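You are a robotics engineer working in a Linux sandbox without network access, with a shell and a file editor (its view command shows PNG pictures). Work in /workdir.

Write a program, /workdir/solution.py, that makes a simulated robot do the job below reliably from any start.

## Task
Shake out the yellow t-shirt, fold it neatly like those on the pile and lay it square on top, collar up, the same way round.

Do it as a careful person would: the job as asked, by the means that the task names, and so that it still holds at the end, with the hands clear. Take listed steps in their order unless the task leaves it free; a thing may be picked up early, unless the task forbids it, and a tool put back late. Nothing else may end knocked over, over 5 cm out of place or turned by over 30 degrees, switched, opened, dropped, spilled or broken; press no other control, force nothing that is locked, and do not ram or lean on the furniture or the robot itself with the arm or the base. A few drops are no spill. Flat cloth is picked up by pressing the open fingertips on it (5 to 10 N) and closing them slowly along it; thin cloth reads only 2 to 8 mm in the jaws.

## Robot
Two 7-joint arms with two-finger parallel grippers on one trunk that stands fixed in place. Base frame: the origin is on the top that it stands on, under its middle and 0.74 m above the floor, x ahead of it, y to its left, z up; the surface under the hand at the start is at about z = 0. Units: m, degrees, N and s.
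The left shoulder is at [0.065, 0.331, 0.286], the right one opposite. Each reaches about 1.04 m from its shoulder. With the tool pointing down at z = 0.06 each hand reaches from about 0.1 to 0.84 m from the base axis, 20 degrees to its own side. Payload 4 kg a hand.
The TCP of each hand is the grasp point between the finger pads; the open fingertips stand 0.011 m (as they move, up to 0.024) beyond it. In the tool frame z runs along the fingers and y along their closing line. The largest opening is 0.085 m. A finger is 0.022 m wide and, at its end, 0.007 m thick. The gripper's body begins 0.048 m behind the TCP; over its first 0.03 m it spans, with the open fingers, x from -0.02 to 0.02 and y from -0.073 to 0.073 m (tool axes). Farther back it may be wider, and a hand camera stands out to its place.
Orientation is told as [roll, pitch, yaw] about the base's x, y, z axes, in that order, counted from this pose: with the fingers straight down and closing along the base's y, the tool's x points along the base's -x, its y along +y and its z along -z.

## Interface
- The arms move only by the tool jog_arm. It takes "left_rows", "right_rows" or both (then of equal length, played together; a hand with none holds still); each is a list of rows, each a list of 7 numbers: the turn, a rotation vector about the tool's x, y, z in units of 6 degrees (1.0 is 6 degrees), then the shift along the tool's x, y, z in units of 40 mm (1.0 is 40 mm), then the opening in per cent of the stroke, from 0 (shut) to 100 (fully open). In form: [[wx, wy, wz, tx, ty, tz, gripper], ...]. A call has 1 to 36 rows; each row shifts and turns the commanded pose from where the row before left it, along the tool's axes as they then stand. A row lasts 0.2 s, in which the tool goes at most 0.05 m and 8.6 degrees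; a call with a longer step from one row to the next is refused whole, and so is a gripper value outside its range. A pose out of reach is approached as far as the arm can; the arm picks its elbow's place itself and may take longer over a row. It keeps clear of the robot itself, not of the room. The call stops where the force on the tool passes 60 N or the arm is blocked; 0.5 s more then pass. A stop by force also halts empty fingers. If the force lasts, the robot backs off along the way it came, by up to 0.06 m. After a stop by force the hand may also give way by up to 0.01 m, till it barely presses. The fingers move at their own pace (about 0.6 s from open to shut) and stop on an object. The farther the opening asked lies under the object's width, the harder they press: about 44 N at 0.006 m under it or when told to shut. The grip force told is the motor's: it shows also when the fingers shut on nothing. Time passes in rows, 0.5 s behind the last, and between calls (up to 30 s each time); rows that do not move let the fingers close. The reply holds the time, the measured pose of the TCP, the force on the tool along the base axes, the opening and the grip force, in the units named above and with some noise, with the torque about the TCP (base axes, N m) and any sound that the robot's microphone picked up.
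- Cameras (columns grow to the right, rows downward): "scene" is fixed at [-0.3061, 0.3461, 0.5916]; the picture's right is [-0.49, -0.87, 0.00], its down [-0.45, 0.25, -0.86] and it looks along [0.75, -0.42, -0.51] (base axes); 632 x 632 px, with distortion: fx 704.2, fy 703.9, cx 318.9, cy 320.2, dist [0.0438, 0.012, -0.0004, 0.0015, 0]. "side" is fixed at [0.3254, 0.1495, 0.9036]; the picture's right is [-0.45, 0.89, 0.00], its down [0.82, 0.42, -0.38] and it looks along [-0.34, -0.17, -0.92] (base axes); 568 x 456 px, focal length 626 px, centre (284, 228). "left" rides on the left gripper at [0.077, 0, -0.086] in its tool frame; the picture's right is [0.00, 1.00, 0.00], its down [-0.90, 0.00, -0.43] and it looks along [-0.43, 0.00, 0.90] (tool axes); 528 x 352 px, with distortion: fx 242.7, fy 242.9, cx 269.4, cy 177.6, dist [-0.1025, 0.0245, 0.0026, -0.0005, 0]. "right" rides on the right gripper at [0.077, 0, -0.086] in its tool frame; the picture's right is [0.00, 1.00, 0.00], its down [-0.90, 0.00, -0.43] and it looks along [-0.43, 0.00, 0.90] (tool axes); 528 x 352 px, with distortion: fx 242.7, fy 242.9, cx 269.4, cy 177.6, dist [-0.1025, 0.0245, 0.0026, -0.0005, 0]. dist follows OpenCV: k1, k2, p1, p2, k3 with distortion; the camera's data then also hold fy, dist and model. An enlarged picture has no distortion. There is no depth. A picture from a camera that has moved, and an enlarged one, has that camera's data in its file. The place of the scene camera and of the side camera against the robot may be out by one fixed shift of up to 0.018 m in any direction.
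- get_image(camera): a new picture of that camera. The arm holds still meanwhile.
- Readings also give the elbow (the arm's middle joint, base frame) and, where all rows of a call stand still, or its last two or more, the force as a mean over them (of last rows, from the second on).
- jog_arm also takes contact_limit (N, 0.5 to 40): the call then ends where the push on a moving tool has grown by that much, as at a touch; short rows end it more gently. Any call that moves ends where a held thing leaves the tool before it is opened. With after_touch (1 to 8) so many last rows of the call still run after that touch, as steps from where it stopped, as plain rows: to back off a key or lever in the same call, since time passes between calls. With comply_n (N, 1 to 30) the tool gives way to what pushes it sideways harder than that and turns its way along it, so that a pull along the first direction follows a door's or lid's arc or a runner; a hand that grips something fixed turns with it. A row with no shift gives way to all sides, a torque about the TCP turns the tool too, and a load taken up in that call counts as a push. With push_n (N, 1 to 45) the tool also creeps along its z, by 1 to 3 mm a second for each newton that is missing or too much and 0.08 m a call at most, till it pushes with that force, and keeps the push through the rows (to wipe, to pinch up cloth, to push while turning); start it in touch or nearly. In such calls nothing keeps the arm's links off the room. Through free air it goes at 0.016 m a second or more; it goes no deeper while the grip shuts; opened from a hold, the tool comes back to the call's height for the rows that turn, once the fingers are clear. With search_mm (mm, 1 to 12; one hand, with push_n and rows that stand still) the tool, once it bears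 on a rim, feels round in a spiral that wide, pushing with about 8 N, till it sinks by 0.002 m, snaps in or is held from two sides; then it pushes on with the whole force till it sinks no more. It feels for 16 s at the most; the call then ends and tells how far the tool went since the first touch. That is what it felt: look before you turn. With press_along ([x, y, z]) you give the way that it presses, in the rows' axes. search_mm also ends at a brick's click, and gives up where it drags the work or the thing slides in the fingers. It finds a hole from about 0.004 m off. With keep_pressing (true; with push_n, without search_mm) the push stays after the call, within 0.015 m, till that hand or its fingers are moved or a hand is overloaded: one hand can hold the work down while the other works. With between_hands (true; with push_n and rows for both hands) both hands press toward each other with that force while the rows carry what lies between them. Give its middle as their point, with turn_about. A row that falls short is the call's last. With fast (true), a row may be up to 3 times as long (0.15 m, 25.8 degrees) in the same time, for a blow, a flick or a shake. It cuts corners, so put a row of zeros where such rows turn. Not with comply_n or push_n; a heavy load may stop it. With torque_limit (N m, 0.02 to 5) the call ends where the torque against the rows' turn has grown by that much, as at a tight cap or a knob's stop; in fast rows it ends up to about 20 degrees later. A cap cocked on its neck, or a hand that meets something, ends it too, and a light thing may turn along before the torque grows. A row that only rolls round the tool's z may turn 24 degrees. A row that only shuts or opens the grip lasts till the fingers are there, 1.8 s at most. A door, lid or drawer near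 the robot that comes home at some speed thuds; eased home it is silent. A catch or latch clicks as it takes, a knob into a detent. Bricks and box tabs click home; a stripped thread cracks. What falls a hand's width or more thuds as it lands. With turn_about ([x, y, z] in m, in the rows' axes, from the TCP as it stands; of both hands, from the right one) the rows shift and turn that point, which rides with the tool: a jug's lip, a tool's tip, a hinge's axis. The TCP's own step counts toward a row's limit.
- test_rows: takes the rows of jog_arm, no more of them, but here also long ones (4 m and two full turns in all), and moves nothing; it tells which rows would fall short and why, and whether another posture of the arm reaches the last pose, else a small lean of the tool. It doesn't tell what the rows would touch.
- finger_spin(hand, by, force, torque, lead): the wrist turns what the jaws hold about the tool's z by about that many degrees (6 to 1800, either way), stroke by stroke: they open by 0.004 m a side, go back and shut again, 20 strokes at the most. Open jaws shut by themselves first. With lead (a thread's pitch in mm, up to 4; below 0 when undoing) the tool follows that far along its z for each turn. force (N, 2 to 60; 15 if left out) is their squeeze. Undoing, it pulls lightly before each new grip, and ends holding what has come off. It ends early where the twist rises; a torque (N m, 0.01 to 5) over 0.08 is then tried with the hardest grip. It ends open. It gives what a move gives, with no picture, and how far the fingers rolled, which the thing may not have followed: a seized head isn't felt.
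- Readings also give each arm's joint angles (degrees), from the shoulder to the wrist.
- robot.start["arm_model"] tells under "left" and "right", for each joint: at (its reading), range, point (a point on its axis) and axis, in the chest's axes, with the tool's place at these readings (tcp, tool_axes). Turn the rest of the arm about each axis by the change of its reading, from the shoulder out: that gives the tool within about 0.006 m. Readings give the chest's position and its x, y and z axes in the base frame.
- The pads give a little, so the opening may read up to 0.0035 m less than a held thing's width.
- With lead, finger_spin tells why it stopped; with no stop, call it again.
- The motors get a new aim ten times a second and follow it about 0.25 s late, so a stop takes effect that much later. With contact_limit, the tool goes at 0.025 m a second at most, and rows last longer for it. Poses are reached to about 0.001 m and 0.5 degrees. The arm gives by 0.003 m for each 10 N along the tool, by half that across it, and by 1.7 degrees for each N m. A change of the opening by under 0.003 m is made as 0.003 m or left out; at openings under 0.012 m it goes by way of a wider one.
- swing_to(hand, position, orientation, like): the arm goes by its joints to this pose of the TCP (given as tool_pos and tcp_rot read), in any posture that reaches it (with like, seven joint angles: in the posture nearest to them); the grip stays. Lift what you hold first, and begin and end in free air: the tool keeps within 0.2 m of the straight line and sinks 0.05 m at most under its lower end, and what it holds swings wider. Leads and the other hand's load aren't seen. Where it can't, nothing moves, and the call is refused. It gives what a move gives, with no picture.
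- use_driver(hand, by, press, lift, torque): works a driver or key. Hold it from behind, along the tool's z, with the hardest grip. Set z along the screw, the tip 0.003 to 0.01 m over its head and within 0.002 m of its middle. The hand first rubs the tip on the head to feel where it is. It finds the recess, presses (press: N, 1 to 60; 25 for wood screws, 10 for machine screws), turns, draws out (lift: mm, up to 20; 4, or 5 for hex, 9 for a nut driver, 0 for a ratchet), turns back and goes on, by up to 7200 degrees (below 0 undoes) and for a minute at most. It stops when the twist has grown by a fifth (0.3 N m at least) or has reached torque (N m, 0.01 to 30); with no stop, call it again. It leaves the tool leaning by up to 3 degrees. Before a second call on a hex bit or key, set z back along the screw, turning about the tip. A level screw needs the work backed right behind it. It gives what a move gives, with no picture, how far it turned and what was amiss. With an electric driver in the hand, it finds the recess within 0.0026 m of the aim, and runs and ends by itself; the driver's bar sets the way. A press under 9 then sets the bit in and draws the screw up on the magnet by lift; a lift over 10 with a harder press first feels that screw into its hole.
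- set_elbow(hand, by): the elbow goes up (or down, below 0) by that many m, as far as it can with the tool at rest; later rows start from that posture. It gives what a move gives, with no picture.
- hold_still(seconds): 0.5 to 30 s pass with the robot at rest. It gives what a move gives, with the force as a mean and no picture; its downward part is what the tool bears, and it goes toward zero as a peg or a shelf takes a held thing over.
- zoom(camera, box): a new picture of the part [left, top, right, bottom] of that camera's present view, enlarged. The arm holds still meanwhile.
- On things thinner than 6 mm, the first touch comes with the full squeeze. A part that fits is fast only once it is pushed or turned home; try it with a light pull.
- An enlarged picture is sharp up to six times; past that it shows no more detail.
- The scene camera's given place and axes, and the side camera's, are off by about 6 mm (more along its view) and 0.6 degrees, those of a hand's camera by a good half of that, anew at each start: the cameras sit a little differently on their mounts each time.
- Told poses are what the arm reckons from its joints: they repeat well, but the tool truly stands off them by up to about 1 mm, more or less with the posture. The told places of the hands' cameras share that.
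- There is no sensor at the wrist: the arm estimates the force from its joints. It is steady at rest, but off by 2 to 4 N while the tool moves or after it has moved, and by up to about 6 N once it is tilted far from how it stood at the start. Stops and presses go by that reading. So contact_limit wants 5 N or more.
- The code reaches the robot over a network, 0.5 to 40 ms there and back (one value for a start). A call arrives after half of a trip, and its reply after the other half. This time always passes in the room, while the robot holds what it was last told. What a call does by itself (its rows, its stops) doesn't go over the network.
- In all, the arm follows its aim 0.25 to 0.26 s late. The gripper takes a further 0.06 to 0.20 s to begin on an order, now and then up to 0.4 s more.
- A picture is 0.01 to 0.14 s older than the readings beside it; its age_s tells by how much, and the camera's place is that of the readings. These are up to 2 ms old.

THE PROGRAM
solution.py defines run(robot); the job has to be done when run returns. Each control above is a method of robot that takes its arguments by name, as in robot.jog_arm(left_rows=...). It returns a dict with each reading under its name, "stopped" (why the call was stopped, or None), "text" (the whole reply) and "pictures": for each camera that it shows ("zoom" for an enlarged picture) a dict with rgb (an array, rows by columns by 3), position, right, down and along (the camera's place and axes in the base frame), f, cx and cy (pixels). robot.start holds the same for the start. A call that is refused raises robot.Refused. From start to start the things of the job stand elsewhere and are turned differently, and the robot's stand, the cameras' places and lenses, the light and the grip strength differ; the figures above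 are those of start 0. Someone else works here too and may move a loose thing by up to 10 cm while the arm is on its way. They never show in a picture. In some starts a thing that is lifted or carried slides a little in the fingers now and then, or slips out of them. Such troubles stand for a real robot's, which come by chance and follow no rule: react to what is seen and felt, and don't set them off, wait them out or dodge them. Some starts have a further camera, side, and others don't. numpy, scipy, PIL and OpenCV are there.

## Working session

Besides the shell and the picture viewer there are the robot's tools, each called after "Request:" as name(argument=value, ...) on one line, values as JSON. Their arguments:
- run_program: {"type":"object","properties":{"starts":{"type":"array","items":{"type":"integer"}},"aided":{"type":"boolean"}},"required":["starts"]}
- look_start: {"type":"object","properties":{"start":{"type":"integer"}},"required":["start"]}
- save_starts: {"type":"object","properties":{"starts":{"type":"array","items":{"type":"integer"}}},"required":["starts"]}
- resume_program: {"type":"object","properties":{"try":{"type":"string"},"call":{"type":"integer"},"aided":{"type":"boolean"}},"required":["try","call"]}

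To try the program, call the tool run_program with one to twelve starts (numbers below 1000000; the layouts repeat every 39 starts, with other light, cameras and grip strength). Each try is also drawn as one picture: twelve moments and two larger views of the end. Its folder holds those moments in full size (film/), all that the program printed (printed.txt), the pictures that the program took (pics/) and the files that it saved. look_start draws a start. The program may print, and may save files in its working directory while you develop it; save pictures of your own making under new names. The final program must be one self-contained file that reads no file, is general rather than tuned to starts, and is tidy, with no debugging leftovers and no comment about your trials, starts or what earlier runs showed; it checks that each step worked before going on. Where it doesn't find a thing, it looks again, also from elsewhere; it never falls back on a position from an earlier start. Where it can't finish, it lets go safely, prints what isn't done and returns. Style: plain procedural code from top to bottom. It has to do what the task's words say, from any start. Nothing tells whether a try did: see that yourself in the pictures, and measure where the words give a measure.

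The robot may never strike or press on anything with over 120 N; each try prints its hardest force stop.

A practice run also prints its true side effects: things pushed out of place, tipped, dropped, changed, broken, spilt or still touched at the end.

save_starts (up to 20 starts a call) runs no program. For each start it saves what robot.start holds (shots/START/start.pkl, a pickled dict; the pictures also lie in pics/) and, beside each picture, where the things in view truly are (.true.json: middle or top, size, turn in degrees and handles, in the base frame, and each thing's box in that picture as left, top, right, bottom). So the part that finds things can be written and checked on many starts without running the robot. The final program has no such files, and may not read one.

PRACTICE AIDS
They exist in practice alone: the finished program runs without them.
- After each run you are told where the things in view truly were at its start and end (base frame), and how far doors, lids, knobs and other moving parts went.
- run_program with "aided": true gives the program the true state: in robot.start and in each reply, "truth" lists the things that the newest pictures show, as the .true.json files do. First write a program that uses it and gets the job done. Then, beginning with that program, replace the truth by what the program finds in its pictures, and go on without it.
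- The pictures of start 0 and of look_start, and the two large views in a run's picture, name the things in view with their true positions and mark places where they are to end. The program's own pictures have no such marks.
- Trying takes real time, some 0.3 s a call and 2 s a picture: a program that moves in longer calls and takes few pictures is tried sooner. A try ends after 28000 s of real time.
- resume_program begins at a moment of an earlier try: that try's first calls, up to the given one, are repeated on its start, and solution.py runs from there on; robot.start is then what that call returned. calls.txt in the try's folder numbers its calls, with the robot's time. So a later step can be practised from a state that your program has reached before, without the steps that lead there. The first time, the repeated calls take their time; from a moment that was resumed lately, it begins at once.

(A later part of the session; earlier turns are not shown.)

```bash
cd /workdir; wc -l src/*.py; cat src/10_head.py src/20_arms.py
```

```text
  103 src/10_head.py
  436 src/20_arms.py
  159 src/30_see.py
  189 src/40_room.py
  168 src/50_shirt.py
  296 src/60_handle.py
  286 src/70_fold.py
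 1637 total
"""Shake out the yellow t-shirt, fold it like those on the pile and lay it on top.

The shirt is hung up by its far ends and laid down again until its hem shows and its back is up. Held
by the hem it is shaken and laid flat. Then both sides and the lower half are folded onto its back,
and the parcel is turned over as it is carried onto the pile. Every step starts from a new look.

A pose is seven numbers: the place of the fingertips (x, y, z), the tilt wanted toward x and y, the
yaw (degrees) and the opening (per cent). A path is an array of poses. A cost tells how far a pose or
a place falls short of the room that it needs; nothing is begun that costs more than ROOM_LIMIT.
"""
from contextlib import suppress
from itertools import chain, permutations, product

import cv2
import numpy as np
from scipy.ndimage import map_coordinates, maximum_filter1d
from scipy.spatial.transform import Rotation

HANDS = ("left", "right")
SIDE = {"left": 1, "right": -1}
OTHER = {"left": "right", "right": "left"}
FOOT = {"left": np.array([0.06, 0.33]), "right": np.array([0.06, -0.33])}
SHOULDER_Z, UPPER_ARM, FOREARM, HAND_LENGTH = 0.286, 0.421, 0.314, 0.334
STROKE = 0.085
TIME_LIMIT = 2000  # seconds after which nothing new is begun
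ROOM_LIMIT = 0.075
TOOL_DOWN = np.diag([-1.0, 1.0, -1.0])
POST = (([-0.015, 0, 0.0], [-0.015, 0, 0.08], 0.052), ([0.025, 0, 0.1], [-0.11, 0, 0.1], 0.035),  # the trunk's parts: ends and radius
        ([-0.005, 0, 0.1], [-0.128, 0, 0.64], 0.034), ([-0.128, 0, 0.64], [-0.1, 0, 0.85], 0.04))

state = {}  # the robot, its last reply and what is known of the room


class Trouble(Exception):
    """A step did not work as it should."""


class NoRoom(Trouble):
    """A step was not begun, as the arms have no room for it."""


# ---------------------------------------------------------------- geometry

def unit(degrees):
    angle = np.radians(degrees)
    return np.stack([np.cos(angle), np.sin(angle)], -1)


def bearing(vector):
    return np.degrees(np.arctan2(vector[..., 1], vector[..., 0]))


def wrapped(degrees):
    return (degrees + 180) % 360 - 180


def length(vector):
    return np.sqrt(np.einsum("...i,...i", vector, vector))


def direction(vector):
    return vector / np.maximum(length(vector), 1e-9)[..., None]


def leftward(vector):
    return np.stack([-vector[..., 1], vector[..., 0]], -1)


def over(value):
    return np.maximum(value, 0.0)


def joined(plane, height):
    return np.concatenate([plane, np.broadcast_to(height, plane.shape[:-1])[..., None]], -1)


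def gap_to_line(point, start, end):
    """Distance from a point to the stretch between start and end."""
    line = np.subtract(end, start)
    share = np.clip(np.sum((point - start) * line, -1) / np.maximum(np.sum(line * line, -1), 1e-9), 0, 1)
    return length(start + share[..., None] * line - point)


def placed(frame, points):
    """Table places of points given as (ahead, left) in a frame (x, y, bearing), or in many frames."""
    ahead, points = unit(frame[..., 2])[..., None, :], np.asarray(points)
    return frame[..., None, :2] + points[..., :1] * ahead + points[..., 1:] * leftward(ahead)


def local(frame, places):
    ahead = unit(frame[2])
    return (places - frame[:2]) @ np.array([ahead, leftward(ahead)]).T


def lattice(*steps):
    return np.stack(np.meshgrid(*steps, indexing="ij"), -1).reshape(-1, len(steps))


def resampled(path, at):
    """A path's poses at these, also fractional, places in it."""
    return np.stack([np.interp(at, np.arange(len(path)), column) for column in path.T], -1)


# ---------------------------------------------------------------- what the arms can do

def bends(out, up):
    """Shoulder and elbow angles that put the wrist this far out from the shoulder and above it."""
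    span = np.clip(np.hypot(out, up), 0.15, UPPER_ARM + FOREARM - 0.001)
    shoulder = np.arctan2(out, up) - np.arccos((UPPER_ARM ** 2 + span ** 2 - FOREARM ** 2) / (2 * UPPER_ARM * span))
    elbow = np.arccos((span ** 2 - UPPER_ARM ** 2 - FOREARM ** 2) / (2 * UPPER_ARM * FOREARM))
    return np.degrees(shoulder), np.degrees(elbow)


def limits(span, bend):
    """Cost of this span from shoulder to wrist and this bend of the wrist."""
    return over(span - 0.724) + over(0.252 - span) + 0.004 * over(bend - 108)


def posture(reach, height, lean):
    """Shoulder, elbow and wrist angles of an arm in one upright plane, and the cost of its joint limits."""
    out = reach - HAND_LENGTH * np.sin(np.radians(lean))
    up = height + HAND_LENGTH * np.cos(np.radians(lean)) - SHOULDER_Z
    shoulder, elbow = bends(out, up)
    wrist = 180 - lean - shoulder - elbow
    return shoulder, elbow, wrist, limits(np.hypot(out, up), wrist)


def lean_range():
    """The least and the most outward lean of the tool for each centimetre of reach and height."""
    leans = np.arange(-60.0, 90.0)
    cost = posture(np.arange(130)[:, None, None] / 100, np.arange(90)[:, None] / 100, leans)[3]
    return leans[np.argmin(cost + 1e-7 * leans, -1)], leans[np.argmin(cost - 1e-7 * leans, -1)]


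LEAN_RANGE = lean_range()
HAND_BALLS = np.array([[0.25, 0, 0, 0.048], [0.19, 0.05, 0, 0.045], [0.11, 0.06, 0, 0.035], [0.18, 0, 0.02, 0.048],
                       [0.18, 0, -0.02, 0.048], [0.1, 0, 0.03, 0.04], [0.1, 0, -0.03, 0.04],
                       [0.02, 0, 0, 0.025]])  # behind the fingertips, toward the camera, along the jaws; radius
BALL_RADII = np.r_[0.05, 0.05, 0.05, 0.055, 0.045, 0.042, 0.047, HAND_BALLS[:, 3]]
WANDER = np.r_[0.01, 0.015, 0.025, 0.035, 0.027, 0.02, 0.013, np.zeros(8)]  # more room, as the arm picks its elbow's place


def lean_of(hand, path):
    """The tool's lean toward x and y: as near to the tilt wanted as the arm's joints allow."""
    out = path[..., :2] - FOOT[hand]
    cells = np.reshape([length(out), path[..., 2]], (2, -1)) * 100
    least, most = (map_coordinates(table, cells, order=1, mode="nearest").reshape(path.shape[:-1]) for table in LEAN_RANGE)
    wanted = np.sum(path[..., 3:5] * direction(out), -1)
    return path[..., 3:5] + (np.clip(wanted, least, most) - wanted)[..., None] * direction(out)


def azimuth_of(hand, path):
    """Bearing of the fingertips from the arm's foot; behind it, it is counted the way round that the wrist stands."""
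    out = path[..., :2] - FOOT[hand]
    wrist = bearing(out - 0.004 * path[..., 3:5])
    return wrist + wrapped(bearing(out) - wrist)


def twist_of(hand, path):
    """How far the yaw lies from the middle of the last joint's range."""
    return path[..., 5] - azimuth_of(hand, path) - 180 * SIDE[hand]


def along_jaws(path, lean):
    """The part of a lean that would lift one finger off the table, for the poses that touch it."""
    jaws = unit(path[..., 5] + 90)
    return np.sum(lean * jaws, -1, keepdims=True) * jaws * (path[..., 2:3] < 0.01)


def settled(hand, path):
    """The path with the lean that the arm needs taken into its tilt, as far as that lifts no finger off the table."""
    path = np.array(path)
    for _ in range(4):
        forced = lean_of(hand, path) - path[..., 3:5]
        path[..., 3:5] += forced - along_jaws(path, forced)
    return path


def tool_axes(hand, path):
    tip = Rotation.from_rotvec(joined(-leftward(lean_of(hand, path)), 0.0), degrees=True)
    return (tip * Rotation.from_rotvec(path[:, 5:6] * [0, 0, 1], degrees=True)).as_matrix() @ TOOL_DOWN


def fingertips(opening):
    """How far the fingertips stand beyond the TCP."""
    return np.interp(opening, [0, 20, 40, 60, 80, 100], [0.024, 0.025, 0.024, 0.021, 0.017, 0.011])


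def poses(places, height, jaws, opening=0.0, slope=0.0):
    """Poses over these places with the jaws closing along this bearing and the fingers tilted toward it by slope."""
    tilt = np.asarray(slope)[..., None] * unit(jaws)
    return np.stack(np.broadcast_arrays(places[..., 0], places[..., 1], height, tilt[..., 0], tilt[..., 1], jaws - 90.0, opening), -1)


def polar_poses(hand, azimuth, reach, height, twist, opening=0.0):
    places = FOOT[hand] + np.asarray(reach)[..., None] * unit(azimuth)
    return poses(places, height, azimuth + 180 * SIDE[hand] + twist + 90, opening)


def arm_balls(hand, path):
    """Middles of balls that fill the arm, from the shoulder to the fingertips, cameras included."""
    tip, lean = path[..., :3], np.radians(lean_of(hand, path))
    back = joined(-direction(lean) * np.sin(length(lean))[..., None], np.cos(length(lean)))
    shoulder, wrist = joined(FOOT[hand], SHOULDER_Z), tip + HAND_LENGTH * back
    out = wrist[..., :2] - FOOT[hand]
    angle = np.radians(bends(length(out), wrist[..., 2] - SHOULDER_Z)[0])
    upper = UPPER_ARM * joined(direction(out) * np.sin(angle)[..., None], np.cos(angle))
    fore, halfway = wrist - shoulder - upper, direction(back + [0, 0, 1])
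    level = joined(unit(np.stack([path[..., 5] + 180, path[..., 5] + 90])), 0.0)
    camera, jaws = level - 2 * np.sum(level * halfway, -1, keepdims=True) * halfway
    return np.stack([shoulder + upper * share for share in (0, 0.33, 0.67, 1)]
                    + [wrist - fore * share for share in (0.67, 0.33, 0)]
                    + [tip + back * ball[0] + camera * ball[1] + jaws * ball[2] for ball in HAND_BALLS], -2)


def tight(gap):
    """Cost of passing something with this little room."""
    return 5 * over(0.025 - gap) + 0.1 * over(0.09 - gap)


def wall_gap(balls):
    """How far an arm stays from the walls, and its hand from the table's edges."""
    room = np.concatenate([read_map("wall", balls[..., 2:7, :2]), read_map("edge", balls[..., 7:, :2])], -1)
    return (room - (BALL_RADII + WANDER)[2:]).min(-1)


def strain(hand, path):
    """Cost of each pose of one arm: joint limits, walls, the table and its edges, the pile, the post and the arms' feet."""
    balls, twist = arm_balls(hand, path), np.abs(twist_of(hand, path))
    shoulder, elbow, wrist, tip = (balls[..., n, :] for n in (0, 3, 6, -1))
    bend = np.degrees(np.arccos(np.clip(np.sum(direction(wrist - elbow) * direction(tip - wrist), -1), -1, 1)))
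    cost = 8 * limits(length(wrist - shoulder), bend) + 0.004 * over(twist - 150) + 1e-5 * twist
    least, most = state["azimuths"][hand]
    cost += 0.004 * over(np.abs(bearing(wrist - shoulder) - (most + least) / 2) - (most - least) / 2)
    lean = lean_of(hand, path)
    cost += (0.0005 * length(lean) + 0.03 * over(length(lean) - 33)) * (path[..., 2] < 0.01)
    cost += tight(wall_gap(balls))
    below = balls[..., 9:14, 2]
    if "pile" in state:
        pile = state["pile"]
        spread = np.where(path[..., 2, None, None] < 0.01, 0.043, 0.025) * unit(path[..., 5:6] + [90, -90])
        knuckles = (path[..., :2] - 0.0007 * lean)[..., None, :] + spread
        cost += 5 * over(0.055 - beyond_box(pile["frame"], pile["size"], knuckles).min(-1)) * (path[..., 2] < pile["height"])
        beside = beyond_box(pile["frame"], pile["size"], balls[..., 9:14, :2])
        below = np.minimum(below, np.hypot(over(beside), below - pile["height"]))
    cost += 5 * over(0.008 + BALL_RADII[9:14] - below).max(-1)
    feet = tuple((joined(FOOT[arm], 0.0), joined(FOOT[arm], 0.33), 0.05 if arm == hand else 0.07) for arm in HANDS)
    radii = BALL_RADII + over(WANDER - 0.02)
    gaps = [gap_to_line(balls[..., 3:, :], start, end) - radius - radii[3:] for start, end, radius in POST + feet]
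    return cost + tight(np.min(gaps, (0, -1)))


def nearness(left, right):
    """Cost of the balls of one arm coming near those of the other."""
    radii = np.float32(BALL_RADII + WANDER)
    gaps = np.sqrt(sum((left[..., None, axis] - right[..., None, :, axis]) ** 2 for axis in range(3)))
    return tight((gaps - (radii[:, None] + radii)).min((-1, -2)))


def clash(left, right):
    return nearness(arm_balls("left", left), arm_balls("right", right))


def crowding(hand, balls):
    """Cost of one arm coming near the other, which waits wherever it is least in the way."""
    return np.min([nearness(balls, waiting) for waiting in state["waiting"][OTHER[hand]]], 0)


def off_tilt(hand, path, first):
    """Cost of leaning off the tilt that was first wanted, above all where that lifts one finger off the table."""
    off = lean_of(hand, path) - first[..., 3:5]
    askew = length(along_jaws(path, off)) / (1 + (np.sum(along_jaws(path, off) * first[..., 3:5], -1) > 0.1))
    return 6e-4 * length(off) + 0.0027 * askew + 0.02 * over(askew - 7)


def nudged(path, nudges):
    """The path tilted by each of the nudges, across and along the jaws."""
    tried = np.array([path] * len(nudges))
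    for pose, (across, along) in zip(tried, nudges):
        pose[..., 3:5] += across * unit(path[..., 5]) + along * unit(path[..., 5] + 90)
    return tried


def turnings(paths):
    """For many paths of one or both hands, each way of turning the jaws, and what its poses cost if well tilted."""
    choices = {hand: [] for hand in paths}
    for (hand, path), more in product(paths.items(), (0, 1)):
        halves = np.floor(twist_of(hand, path).mean(-1) / 180)[:, None, None] + more
        way = settled(hand, path) - halves * [0, 0, 0, 0, 0, 180, 0]
        tried = nudged(way, [(0, 0), (-12, 0), (12, 0), (0, -7), (0, 7)])
        choices[hand].append((way, np.float32(arm_balls(hand, tried)), strain(hand, tried) + off_tilt(hand, tried, way)))
    for choice in product(*choices.values()):
        ways, balls, costs = zip(*choice)
        if len(paths) == 1:
            company = crowding(*paths, balls[0])
        else:
            company = np.min([more + nearness(balls[0], other) for other, more in zip(balls[1], costs[1])], 0)
        yield dict(zip(paths, ways)), (costs[0] + company).min(0)


def pose_costs(paths):
    cost, balls = sum(strain(hand, path) for hand, path in paths.items()), [arm_balls(hand, path) for hand, path in paths.items()]
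    return cost + (crowding(*paths, *balls) if len(paths) == 1 else nearness(*balls))


def eased(paths):
    """The paths with the tools tilted, pose by pose, wherever that gives the arms more room there or halfway to the next."""
    first, paths = paths, dict(paths)
    for step, hand in product((4, 14, 4, 9, 4, 6, 3, 3, 3, 2, 2, 2), paths):
        tried = nudged(paths[hand], step * lattice([0, -1, 1], [0, -1, 1]))
        beside = {arm: np.array([np.vstack([path[:1], path[:-1]]), np.vstack([path[1:], path[-1:]])])[:, None] for arm, path in paths.items()}
        poses_tried = {**paths, hand: tried}
        cost = pose_costs(poses_tried) + off_tilt(hand, tried, first[hand])
        cost += pose_costs({arm: (poses_tried[arm] + beside[arm]) / 2 for arm in paths}).sum(0) / 2
        cost += 1e-5 * np.sum(length(tried[..., 3:5] - beside[hand][..., 3:5]) ** 2, 0)
        paths[hand] = tried[cost.argmin(0), np.arange(tried.shape[1])]
    return paths


def share_out(paths):
    """Ways to give one or two paths to the hands."""
    if len(paths) == 1:
        return [{hand: paths[0]} for hand in HANDS]
    return [dict(zip(HANDS, order)) for order in (paths, paths[::-1])]


def job_cost(paths):
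    """For many pairs of paths, what the hardest pose costs at the least."""
    return np.min([cost.max(-1) for way in share_out(paths) for _, cost in turnings(way)], 0)


def burden(cost):
    """One figure for the costs along the last axis, in which the worst counts most."""
    return cost.sum(-1) + 4 * cost.max(-1) + 20 * over(cost.max(-1) - 0.04)


def easiest(ways, extra=0.0, any_tilt=False):
    """The number and the paths of the best among ways, each of which has many paths for its hands."""
    options = list(chain(*map(turnings, ways)))
    extra, tried = np.broadcast_to(extra, len(options[0][1])), set()
    for weight in (1, 0.2, 0):  # where the favourites have no room, the extra cost counts for less
        totals, checked = np.array([burden(cost) + weight * extra for _, cost in options]), []
        picks = [(row, number) for row in range(len(options)) for number in totals[row].argsort()[:2]]
        for row, number in sorted(set(picks) - tried, key=totals.__getitem__)[:6]:
            tried.add((row, number))
            first = {hand: path[number] for hand, path in options[row][0].items()}
            paths = eased(first)
            cost = pose_costs({hand: resampled(path, np.arange(6 * len(path) - 5) / 6) for hand, path in paths.items()})
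            cost = maximum_filter1d(cost, 3)[::3]
            has_room = cost.max() < ROOM_LIMIT
            cost[::2] += np.max([off_tilt(hand, paths[hand], first[hand]) for hand in paths], 0)
            if cost.max() < ROOM_LIMIT or has_room and any_tilt:
                checked.append((extra[number] + burden(cost), number, paths))
        if checked:
            return min(checked, key=lambda plan: plan[0])[1:]
    raise NoRoom("the arms have no room for the next step")


# ---------------------------------------------------------------- moving

def command(name, **arguments):
    """Give the robot an order and keep its reply; only a touch that was asked for may stop it."""
    try:
        state["reply"] = getattr(state["robot"], name)(**arguments)
    except state["robot"].Refused as refusal:
        raise NoRoom(f"the robot refused: {refusal}")
    if state["reply"]["stopped"] and "contact_limit" not in arguments:
        raise Trouble(f"the arm was stopped: {state['reply']['stopped']}")


def tool_now(hand):
    reply = state["reply"]
    axes = Rotation.from_euler("xyz", reply[hand + "_tcp_rot"], degrees=True).as_matrix() @ TOOL_DOWN
    return np.array(reply[hand + "_tool_pos"]), axes


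def where(hand):
    """The pose that a hand has now."""
    place, axes = tool_now(hand)
    pose = np.r_[place + fingertips(state["opening"][hand]) * axes[:, 2], 0, 0, 0, state["opening"][hand]]
    lean = direction(axes[:2, 2]) * np.degrees(np.arccos(np.clip(-axes[2, 2], -1, 1)))
    upright = Rotation.from_rotvec(joined(leftward(lean), 0.0), degrees=True).as_matrix() @ axes
    pose[3:6] = *lean, bearing(-upright[:2, 0])
    pose[5] -= 360 * np.round((twist_of(hand, pose) + SIDE[hand] * state["reply"][hand + "_joint angles"][6]) / 360)
    return pose


def changed(pose, shift=(0.0, 0.0), height=None, opening=None):
    pose = np.array(pose)
    pose[..., :2] += shift
    pose[..., 2] = pose[..., 2] if height is None else height
    pose[..., 6] = pose[..., 6] if opening is None else opening
    return pose


def in_rows(paths, pace, turn):
    """Poses along the hands' paths that lie one row apart."""
    shares, effort = np.linspace(0, 1, 801), 1e-9
    for hand, path in paths.items():
        fine = resampled(path, shares * (len(path) - 1))
        axes = Rotation.from_matrix(tool_axes(hand, fine))
        turned = np.degrees((axes[:-1].inv() * axes[1:]).magnitude())
        effort = np.maximum(effort, np.maximum(length(np.diff(fine[:, :3], axis=0)) / pace, turned / turn))
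    spent = np.r_[0, effort.cumsum()]
    at = np.interp(np.linspace(0, spent[-1], int(np.ceil(spent[-1])) + 1)[1:], spent, shares)
    return {hand: resampled(path, at * (len(path) - 1)) for hand, path in paths.items()}


def move(*steps, pace=0.045, **options):
    """Take the hands through the steps, each of which holds a pose or a path for each moving hand."""
    paths = {hand: where(hand)[None] for hand in steps[0]}
    for step in steps:
        legs = {hand: np.vstack([paths[hand][-1], step[hand]]) for hand in paths}
        for hand, leg in in_rows(legs, pace, 24 if options.get("fast") else 8).items():
            paths[hand] = np.vstack([paths[hand], leg])
    rows = {}
    for hand, path in paths.items():
        axes = tool_axes(hand, path)
        places = path[:, :3] - fingertips(path[:, 6:]) * axes[:, :, 2]
        before = Rotation.from_matrix(axes[:-1]).inv()
        turns = (before * Rotation.from_matrix(axes[1:])).as_rotvec(degrees=True) / 6
        rows[hand] = np.c_[turns, before.apply(np.diff(places, axis=0)) / 0.04, np.clip(path[1:, 6], 0, 100)]
    count = len(path) - 1
    for part in np.array_split(np.arange(count), 1 if options else (count + 17) // 18):
        state["opening"].update({hand: rows[hand][part[-1], 6] for hand in rows})
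        command("jog_arm", **{hand + "_rows": rows[hand][part].tolist() for hand in rows}, **options)
        for hand, path in {} if options else paths.items():
            keep_on_course(hand, path[part[-1] + 1])


def keep_on_course(hand, goal):
    """Check that a hand has got to its goal; in free air, set right an arm that has twisted or fallen short."""
    angles = np.abs(wrapped(np.array(state["reply"][hand + "_joint angles"])))
    if goal[2] > ground(goal[:2]) + 0.09 and (max(angles[2], angles[4] / 3) > 15 or length(where(hand)[:3] - goal[:3]) > 0.01):
        swing(hand, goal)
    if length(where(hand)[:3] - goal[:3]) > 0.03:
        raise Trouble(f"the {hand} hand did not get to its place")


def swing(hand, pose):
    """Go to a pose by the joints, if the robot finds a way, so that the arm ends in its plain, upright posture."""
    axes, out = tool_axes(hand, pose[None])[0], pose[:2] - FOOT[hand]
    shoulder, elbow, wrist, _ = posture(length(out), pose[2], lean_of(hand, pose) @ direction(out))
    angles = [-SIDE[hand] * azimuth_of(hand, pose), shoulder, 0, elbow, 0, wrist, -SIDE[hand] * twist_of(hand, pose)]
    with suppress(NoRoom):
        command("swing_to", hand=hand, position=(pose[:3] - fingertips(state["opening"][hand]) * axes[:, 2]).tolist(),
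                orientation=Rotation.from_matrix(axes @ TOOL_DOWN).as_euler("xyz", degrees=True).tolist(),
                like=[float(angle) for angle in angles])


PULLS = np.array([0, 0.08, 0.2, 0.5, 0.55])  # how far an arm may draw in on its way,
TUCKS = ((0.25, 0), (0.24, 0), (0.22, 0), (0.17, 0), (0.16, 0.45))  # down to which reach, and rising to which height


def arcs(hand, start, goal, clear):
    """Ways round the arm's foot from pose to pose, more or less drawn in and above the height clear."""
    ends, share = np.array([start, goal]), np.linspace(0, 1, 21)
    polar = azimuth_of(hand, ends), length(ends[:, :2] - FOOT[hand]), twist_of(hand, ends)
    middle, ways = np.minimum(4 * np.minimum(share, 1 - share), 1), []
    for pull, (least, rise) in zip(PULLS, TUCKS):
        turned = np.clip(2 * share - 0.5, 0, 1) if rise else share
        azimuth, reach, twist = (np.interp(turned, [0, 1], part) for part in polar)
        way, drawn = resampled(ends, turned), reach - middle * np.clip(reach - least, 0, pull)
        way[:, [0, 1, 5]] = polar_poses(hand, azimuth, drawn, 0.0, twist)[:, [0, 1, 5]]
        way[:, 2] = np.maximum(way[:, 2] + middle * over(rise - way[:, 2]), clear)
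        way[:, 3:5] -= (0 if rise else 200) * over(np.minimum(reach, 0.25) - drawn)[:, None] * unit(azimuth)
        ways.append(way)
    return ways


def route(starts, goals, clear):
    """The cost and the paths of the best way for both hands, going together or one after the other."""
    steps = np.arange(41)
    timings = ((steps / 2, steps / 2, 0.0), (steps, steps - 20, 0.003), (steps - 20, steps, 0.003))
    lefts, rights, costs = [], [], []
    for (left, left_cost), (right, right_cost), (left_at, right_at, delay) in product(
            *(zip(arcs(hand, starts[hand], goals[hand], clear), 0.02 * PULLS) for hand in HANDS), timings):
        lefts.append(resampled(left, left_at))
        rights.append(resampled(right, right_at))
        costs.append(left_cost + right_cost + delay)
    lefts, rights = np.array(lefts), np.array(rights)
    along = strain("left", lefts) + strain("right", rights) + clash(lefts, rights)
    costs = costs + along.max(-1) - along[:, [0, -1]].max(-1)
    best = costs.argmin()
    return costs[best], {"left": np.vstack([lefts[best], goals["left"]]), "right": np.vstack([rights[best], goals["right"]])}


def rests(hand, twist, opening):
    """Poses all round an arm's foot at which it may wait."""
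    azimuth, reach, height = lattice(np.arange(-165, 166, 15), [0.2, 0.3, 0.42], [0.25, 0.33, 0.42]).T
    return polar_poses(hand, azimuth, reach, height, np.clip(twist, -140, 140), opening)


def drawn_in(hand, pose, clear):
    """A pose near the arm's foot, with the twist and the opening of the one given."""
    waits = rests(hand, twist_of(hand, pose), pose[6])
    return waits[np.argmin(strain(hand, waits) + 0.3 * length(waits[:, :2] - FOOT[hand] - [0.1, 0]) + over(clear - waits[:, 2]))]


def travel(goals, clear):
    """Take both hands to their goals through free air, if need be by way of a place where both are drawn in."""
    starts = {hand: where(hand) for hand in HANDS}
    cost, paths = route(starts, goals, clear)
    plans = [(cost, [paths])]
    for ends in (starts, goals) if cost > 0.04 else ():
        drawn = {hand: drawn_in(hand, changed(ends[hand], opening=goals[hand][6]), clear) for hand in HANDS}
        costs, legs = zip(route(starts, drawn, clear), route(drawn, goals, clear))
        plans.append((sum(costs) + over(pose_costs(drawn) - max(pose_costs(starts), pose_costs(goals))), legs))
    for paths in min(plans, key=lambda plan: plan[0])[1]:
        gaps = [wall_gap(arm_balls(hand, path)) for hand, path in paths.items()]
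        if any(gap.min() < min(gap[0], 0) - 0.035 for gap in gaps):
            raise NoRoom("the way there leads too close to a wall")
        move({hand: path[0] for hand, path in paths.items()}, paths)


def handiest(hand, goals, cost):
    """The cost and the pose of the best of some goals for a hand, with the way there counted in."""
    best = np.argsort(cost)[:40]
    ways = np.array([arcs(hand, where(hand), goal, 0.13) for goal in goals[best]])
    cost = cost[best] + 3 * over(strain(hand, ways).max(-1).min(-1) - 0.03)
    return cost.min(), goals[best[cost.argmin()]]


def out_of_the_way(hand, path):
    """Where a hand best waits while the other one follows a path."""
    now = where(hand)
    waits = np.vstack([rests(hand, twist_of(hand, now), now[6]), changed(now, height=max(now[2], 0.25))])
    pair = {hand: waits[:, None], OTHER[hand]: path[None]}
    near = over(0.3 - length(waits[:, None, :2] - path[:, :2]).min(-1))
    cost = strain(hand, waits) + clash(pair["left"], pair["right"]).max(-1) + 0.2 * near
    return handiest(hand, waits, cost + 0.02 * length(waits[:, :3] - now[:3]))[1]


def go_to(paths, clear=0.13):
    """Take the hands to where their paths begin; a hand without one makes room."""
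    firsts = eased({hand: path[:1] for hand, path in paths.items()})
    travel({hand: firsts[hand][0] if hand in paths else out_of_the_way(hand, paths[OTHER[hand]]) for hand in HANDS}, clear)
```

```bash
cd /workdir; cat src/60_handle.py
```

```text
# ---------------------------------------------------------------- taking and leaving cloth

BITE, SWEEP, DRAG = 0.03, 0.035, 0.08  # grip inside an edge; stroke on letting go; how far laid cloth is drawn taut
EDGE_SLOPE = 4.0  # at an edge the fingers point into the cloth, so that the outer one scrapes along the table
ONE_LAYER, TWO_LAYERS = 0.0008, 0.0019  # the least that the jaws read on them


def holds(hand, least=ONE_LAYER):
    return state["opening"][hand] == 0 and state["reply"][hand + "_grip_width"] > least


def check_hold(hands):
    if not all(holds(hand) for hand in hands):
        raise Trouble("the cloth is not in the fingers")


def pinch(paths, opening, least=ONE_LAYER, outward=(0.0, 0.0), view=None):
    """Pinch the cloth where the paths begin. With outward, the inner finger stays and the outer one sweeps in."""
    def stage(above, gap):
        half, stages = gap / 200 * STROKE, {}
        for hand, path in paths.items():
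            jaws = unit(path[0, 5] + 90)
            pose = changed(path[0], half * (jaws @ outward) * jaws, opening=gap)
            dip = np.abs(unit(pose[5] + np.array([90, 0])) @ np.radians(lean_of(hand, pose))) @ [0.7 * half, 0.008]
            stages[hand] = changed(pose, height=pose[2] + above + dip)
        return stages

    go_to({hand: np.vstack([stage(0.12, opening)[hand], path]) for hand, path in paths.items()})
    if view is not None and has_moved(view, next(iter(paths))):
        raise Trouble("the shirt has been moved")
    closing = [stage(-0.001 + 0.0002 * (n % 2), gap) for n, gap in enumerate(np.linspace(opening, 0, 6)[1:])]
    move(stage(0.008, opening), stage(-0.001, opening), stage(-0.0012, opening), *closing, stage(-0.0005, 0))
    if not all(holds(hand, least) for hand in paths):
        state["misses"] += 1
        move(*[stage(0.002, gap) for gap in np.linspace(0, opening, 4)[1:]], stage(0.003, opening), stage(0.12, opening))
        raise Trouble("the fingers did not get hold of the cloth")
    state["misses"] = 0


def release(hands, onward):
    """Open while going on a little, so that the inner finger strokes the held edge flat, and rise."""
    stages = np.c_[np.outer([0.05, 0.25, 0.5, 0.75, 1, 1], onward), [0, 0, 0, 0, 0, 0.1], np.zeros((6, 3)), [25, 50, 50, 50, 50, 50]]
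    paths = eased({hand: where(hand) + stages for hand in hands})
    move(*[{hand: path[n] for hand, path in paths.items()} for n in range(6)])


def shake(hands, stroke):
    now = {hand: where(hand) for hand in hands}
    move(*[{hand: now[hand] + np.r_[np.multiply(stroke, way), 0, 0, 0, 0] for hand in hands} for way in (1, -1, 1, -1, 0, 0, 0)],
         pace=0.14, fast=True)
    check_hold(hands)


def open_up(hand):
    now = where(hand)
    move(*[{hand: changed(now, height=now[2] + 0.002 * n, opening=60)} for n in range(1, 5)],
         {hand: changed(now, height=max(now[2] + 0.01, 0.18), opening=60)})


def let_go():
    """Put down whatever is still held, in a line or else where it hangs, and take the hands up."""
    for attempt in range(4):
        aloft = [hand for hand in HANDS if holds(hand) and where(hand)[2] > 0.16][:1]
        try:
            for hand in HANDS:
                if hand not in aloft or attempt == 3:
                    open_up(hand)
            if aloft and attempt < 2:
                lay_in_line(aloft[0])
            elif aloft and attempt == 2:
                move({aloft[0]: changed(where(aloft[0]), height=0.15)})
                open_up(aloft[0])
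            return
        except Trouble as trouble:
            print("while letting go:", trouble)


# ---------------------------------------------------------------- spreading the shirt out

TIP_TURNS = np.array([0, -30, 30, -60, 60, 90])  # how the jaws may stand off square to a tip


def resembles(frames, frame):
    return (length((frames - frame)[:, :2]) < 0.12) & (np.abs(wrapped(frames[:, 2] - frame[2])) < 35)


def free_frames(footprint, most, least=200):
    """Frames in which a footprint has the most room on the table, if possible ahead of the trunk, and what each costs."""
    spots = ROOM[::2, ::2].reshape(-1, 2)
    spots = spots[(clutter(spots[:, None]) == 0) & (length(spots - [0.2, 0]) < 0.6)]
    frames = joined(spots[:, None].repeat(36, 1), np.arange(-180.0, 180.0, 10.0)).reshape(-1, 3)
    places = placed(frames, footprint)
    cost = clutter(places) + 0.3 * over(-places[..., 0]).max(-1)
    for frame in state["dead ends"]:
        cost += 0.1 * resembles(frames, frame)
    good = np.flatnonzero(cost <= np.sort(cost)[:least][-1] + 0.02)
    good = state["dice"].permutation(good)[:most]
    return frames[good], cost[good]


def grip_cost(frames, points, turn=0.0):
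    """Cost of pinching the cloth at one or two points of each frame, with the jaws turned this far from its bearing."""
    return job_cost([poses(placed(frames, [point]), 0.0, frames[:, 2:] + turn) for point in points])


def lay_in_line(hand):
    """Hang the shirt from one hand, shake it and lay it down in a line, so that its lowest tip lies clear."""
    frames, cost = free_frames(lattice(np.arange(-0.04, 0.56, 0.07), [-0.08, 0, 0.08]), 900)
    ahead, heights = np.array([[0.55, 0.62], [0.64, 0.6], [0.58, 0.5], [0.45, 0.375], [0.32, 0.25], [0.16, 0.135], [0, 0.025], [-SWEEP, 0.025]]).T
    paths = poses(placed(frames, np.c_[ahead, 0 * ahead]), heights, frames[:, 2:])
    number, paths = easiest([{hand: paths}], 2 * cost + 5 * grip_cost(frames, [[0, 0], [0.55, 0]], 90))
    frame, path = frames[number], paths[hand]
    move({hand: changed(where(hand), height=max(where(hand)[2], 0.25))})
    go_to({hand: path}, 0.35)
    shake([hand], (0, 0, 0.05))
    state["holds"].append("tip")
    state["laid"], state["expected"] = frame, placed(frame, lattice(np.arange(-0.05, 0.56, 0.04), np.linspace(-0.1, 0.1, 5)))
    move({hand: path[1:-1]})
    release([hand], -SWEEP * unit(frame[2]))


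def take_tip(view):
    """Pinch the end of the shirt that hung lowest when it was last held; tell with which hand."""
    outline = view["outline"]
    away = local(state["laid"], outline)[:, 0] if state["holds"] else length(outline - outline.mean(0))
    numbers = np.arange(away.argmax() % 12, len(away), 12)
    grips = [tip_grip(view, tip) for tip in outline[numbers]]
    paths = np.array([poses(place, ground(place) + np.array([0, 0.15]), jaws + TIP_TURNS[:, None]) for place, jaws in grips])
    paths = easiest(share_out([paths.reshape(-1, 2, 7)]), (0.001 * np.abs(TIP_TURNS) - 8 * away[numbers, None]).ravel())[1]
    pinch(paths, 50)
    return next(iter(paths))


def across_of(vector):
    """Bearing from the right hand to the left one, counted so that the arms don't cross between two of them."""
    return (bearing(vector) + 90) % 360 - 90


def lay_line(hang):
    """How far ahead in a frame and how high the hands are as they lay down a shirt that hangs this far."""
    ahead = BITE + np.array([hang / 2, hang + DRAG, hang + DRAG - 0.04, hang - 0.08, hang / 2, hang / 4, 0, -SWEEP])
    return ahead, np.array([hang + 0.1, hang + 0.04, hang - 0.04, hang - 0.08, hang / 2, hang / 4, 0.012, 0.012])


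def lay_cost(frames, gap, hang):
    ahead, heights = np.array(lay_line(hang))[:, [0, 1, 4, 5, 7]]
    return job_cost([poses(placed(frames, lattice(ahead, [side * gap / 2])), heights, frames[:, 2:]) for side in (1, -1)])


def laying(frames, left, right, side, gap, hang, slope=0.0):
    """Paths that lift two grips, pass the place for shaking and lay the shirt down in each of the frames.

    The left hand ends on this side of the frames, the hands this far apart; the shirt hangs down this far.
    """
    middle, before, apart = (left[0] + right[0]) / 2, across_of(left[0] - right[0]), length(left[0] - right[0])
    ahead, heights = lay_line(hang)
    lay, share = placed(frames, lattice(ahead, [0])), np.r_[0, 0, 0.5, np.ones(8)]
    middles = np.concatenate([middle + share[:3, None] * (lay[:, :1] - middle), lay], 1)
    turn = share * (across_of(unit(frames[:, 2:] + 90 * side)) - before)
    halves = unit(before + turn) * np.r_[apart, [min(apart, gap) - 0.025] * 2, [gap] * 8][:, None] / 2
    return {hand: poses(middles + SIDE[hand] * halves, np.r_[ground(place) + np.array([0, 0.14]), 0.34, heights], jaws + turn, 0.0, slope * (1 - share))
            for hand, (place, jaws) in zip(HANDS, (left, right))}


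def spaced(paths, gap):
    """The paths of both hands, this far apart."""
    across = (paths["left"] - paths["right"])[:, :2]
    return {hand: changed(path, SIDE[hand] * (gap * direction(across) - across) / 2) for hand, path in paths.items()}


def stretch(most):
    """Draw the hands apart until the cloth is taut, or this far at most; tell how far apart they may then be."""
    across = (where("left") - where("right"))[:2]
    move({hand: changed(where(hand), SIDE[hand] * (most * direction(across) - across) / 2) for hand in HANDS}, contact_limit=5)
    check_hold(HANDS)
    return length((where("left") - where("right"))[:2]) - 0.012


def shake_and_lay(paths, frame, hang):
    """Lift what the hands hold, stretch it, shake it out and lay it down in the frame."""
    slack, planned = length(paths["left"][2:4, :2] - paths["right"][2:4, :2])
    state["laid"], state["expected"] = frame, placed(frame, lattice(np.arange(-0.02, hang + 0.07, 0.04), np.linspace(-0.27, 0.27, 13)))
    move({hand: path[1:4] for hand, path in spaced(paths, slack).items()})
    paths = eased(spaced({hand: path[3:] for hand, path in paths.items()}, stretch(planned + 0.03)))
    move({hand: path[0] for hand, path in paths.items()})
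    shake(HANDS, np.r_[0.04 * unit(frame[2]), 0.02])
    move({hand: path[1:-1] for hand, path in paths.items()})
    check_hold(HANDS)
    release(HANDS, -SWEEP * unit(frame[2]))


def turned_grips(grips):
    """The left and the right hand's grips on two tips, with the jaws turned as far as it takes to reach both."""
    turns = lattice(TIP_TURNS, TIP_TURNS)
    paths = {hand: poses(place, ground(place), jaws + turns[:, [n]]) for n, (hand, (place, jaws)) in enumerate(zip(HANDS, grips))}
    cost = np.min([cost[:, 0] for _, cost in turnings(paths)], 0) + 0.0002 * np.abs(turns).sum(-1)
    return [(place, jaws + turn) for (place, jaws), turn in zip(grips, turns[cost.argmin()])]


def lay_by_tips(view, tips, faces, hang):
    """Shake the shirt out by two points of its outline, the left one first, and lay it where it can be taken again.

    Of the faces allowed, 1 keeps the same side up and -1 turns the shirt over.
    """
    grips = [tip_grip(view, tip) for tip in tips]
    gap = min(length(grips[0][0] - grips[1][0]) + 0.06, 0.55 if state["holds"][-1] == "tip" else 0.49)
    footprint = np.vstack([lattice([0, 0.05, 0.1], np.linspace(-gap / 2, gap / 2, 9)),
                           lattice(np.linspace(0.16, hang, 4), np.linspace(-0.15, 0.15, 5))])
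    frames, cost = free_frames(footprint, 1000, 1000)
    cost += burden(lay_cost(frames, gap, hang)[:, None])
    if state["holds"][-1] == "tip":
        cost += sum(5 * grip_cost(frames, [[0, side * gap / 2], [0.3, -side * 0.1]], 90) for side in (1, -1))
    else:
        cost += 10 * grip_cost(frames, lattice([BITE if hang == LENGTH - BITE else 0.35], [0.16, -0.16]))
    frames, cost = frames[np.argsort(cost)[:250]], np.sort(cost)[:250]
    pairs = {order: turned_grips(grips[::order]) for order in (1, -1)}
    number, paths = easiest([laying(frames, *pairs[order], order * face, gap, hang) for order in pairs for face in faces], cost)
    pinch(paths, 50)
    state["holds"].append("tips")
    shake_and_lay(paths, frames[number], hang)


def lay_by_hem(view, corners, hem, square):
    """Shake the shirt out by the corners of its hem and lay it, the same side up, where it can be folded.

    If the jaws need not stand square to the hem, they are turned as it takes, and the shirt has to be laid once more.
    """
    deeper = 0.006 * (state["misses"] % 3 if square else 1)
    grips = [(placed(np.r_[corner, hem[2]], [[BITE + deeper, -side * (0.02 + deeper)]])[0], hem[2])
             for corner, side in zip(corners, (1, -1))]
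    pairs = {order: grips[::order] if square else turned_grips(grips[::order]) for order in (1, -1)}
    frames, cost = state["flat places"]
    ways = [laying(frames, *pairs[order], order, 0.3, LENGTH - BITE, EDGE_SLOPE * square) for order in pairs]
    number, paths = easiest(ways, cost, any_tilt=not square)
    pinch(paths, 50, TWO_LAYERS, -unit(hem[2]), view)
    state["holds"].append("hem" if square else "tips")
    shake_and_lay(paths, frames[number], LENGTH - BITE)


def ready_to_fold(view):
    """The shirt's frame if it was laid by its hem and lies flat on its front, else None."""
    if state["holds"][-1:] != ["hem"] or chest_print(view) is not None:
        return None
    frame, misfit = fit_shape(view, state["laid"], FLAT)
    flat = misfit < min(0.012 + 0.002 * state["holds"].count("hem"), 0.02)
    sleeves_out = sleeve_reach(view, frame).min() > HALF_WIDTH + 0.012
    return frame if flat and (sleeves_out or state["holds"].count("hem") > 2) else None


def choices(view):
    """The ways to take the shirt and lay it anew, each a function with its arguments, the most promising first."""
    done, faces = state["holds"], (1,) if chest_print(view) is None else (-1,)
    if len(done) < 2 or "tip" not in done[-9:]:
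        return
    if done[-1] == "tip":
        if length(np.subtract(*far_ends(view))) > 0.46 or done[-3:] == ["tip"] * 3:
            yield from ((lay_by_tips, (far_ends(view), (1, -1), hang)) for hang in (0.38, 0.33))
        return
    hem = find_hem(view) if view["area"] > 0.115 else None
    if hem is None:
        for tips in fresh_holds(view)[:2] if done[-4:] != ["tips"] * 4 else ():
            yield from ((lay_by_tips, (tips, faces, 0.38)), (lay_by_tips, (tips, (1, -1), 0.34)))
        return
    if done[-1] != "hem" and faces == (1,):
        yield from ((lay_by_hem, (*hem, square)) for square in (True, False))
    yield lay_by_tips, (sleeve_ends(view, hem[1]), faces, 0.38)
    yield lay_by_tips, (hem[0], faces, LENGTH - BITE)
    yield lay_by_tips, (hem[0], (1, -1), LENGTH - BITE)


def lay_anew(view, skip):
    """Take the shirt by the best hold, but for the first few, that the arms have room for; shake it and lay it down."""
    for lay, arguments in list(choices(view))[skip:]:
        try:
            return lay(view, *arguments)
        except NoRoom:
            state["dead ends"].append(state["laid"])
    lay_in_line(take_tip(view))


def spread_out():
    """Hang and lay the shirt until it has been shaken and lies flat on its front; give its view and frame."""
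    failures = 0
    while state["reply"]["t"] < TIME_LIMIT and failures < 10:
        try:
            view = look_at_shirt(state["expected"])
            frame = ready_to_fold(view)
            if frame is not None:
                return view, frame
            lay_anew(view, failures // 2)
            failures = 0
        except Trouble as trouble:
            print("trying again:", trouble)
            failures += 1
            let_go()
    raise Trouble("the shirt could not be spread out")
```

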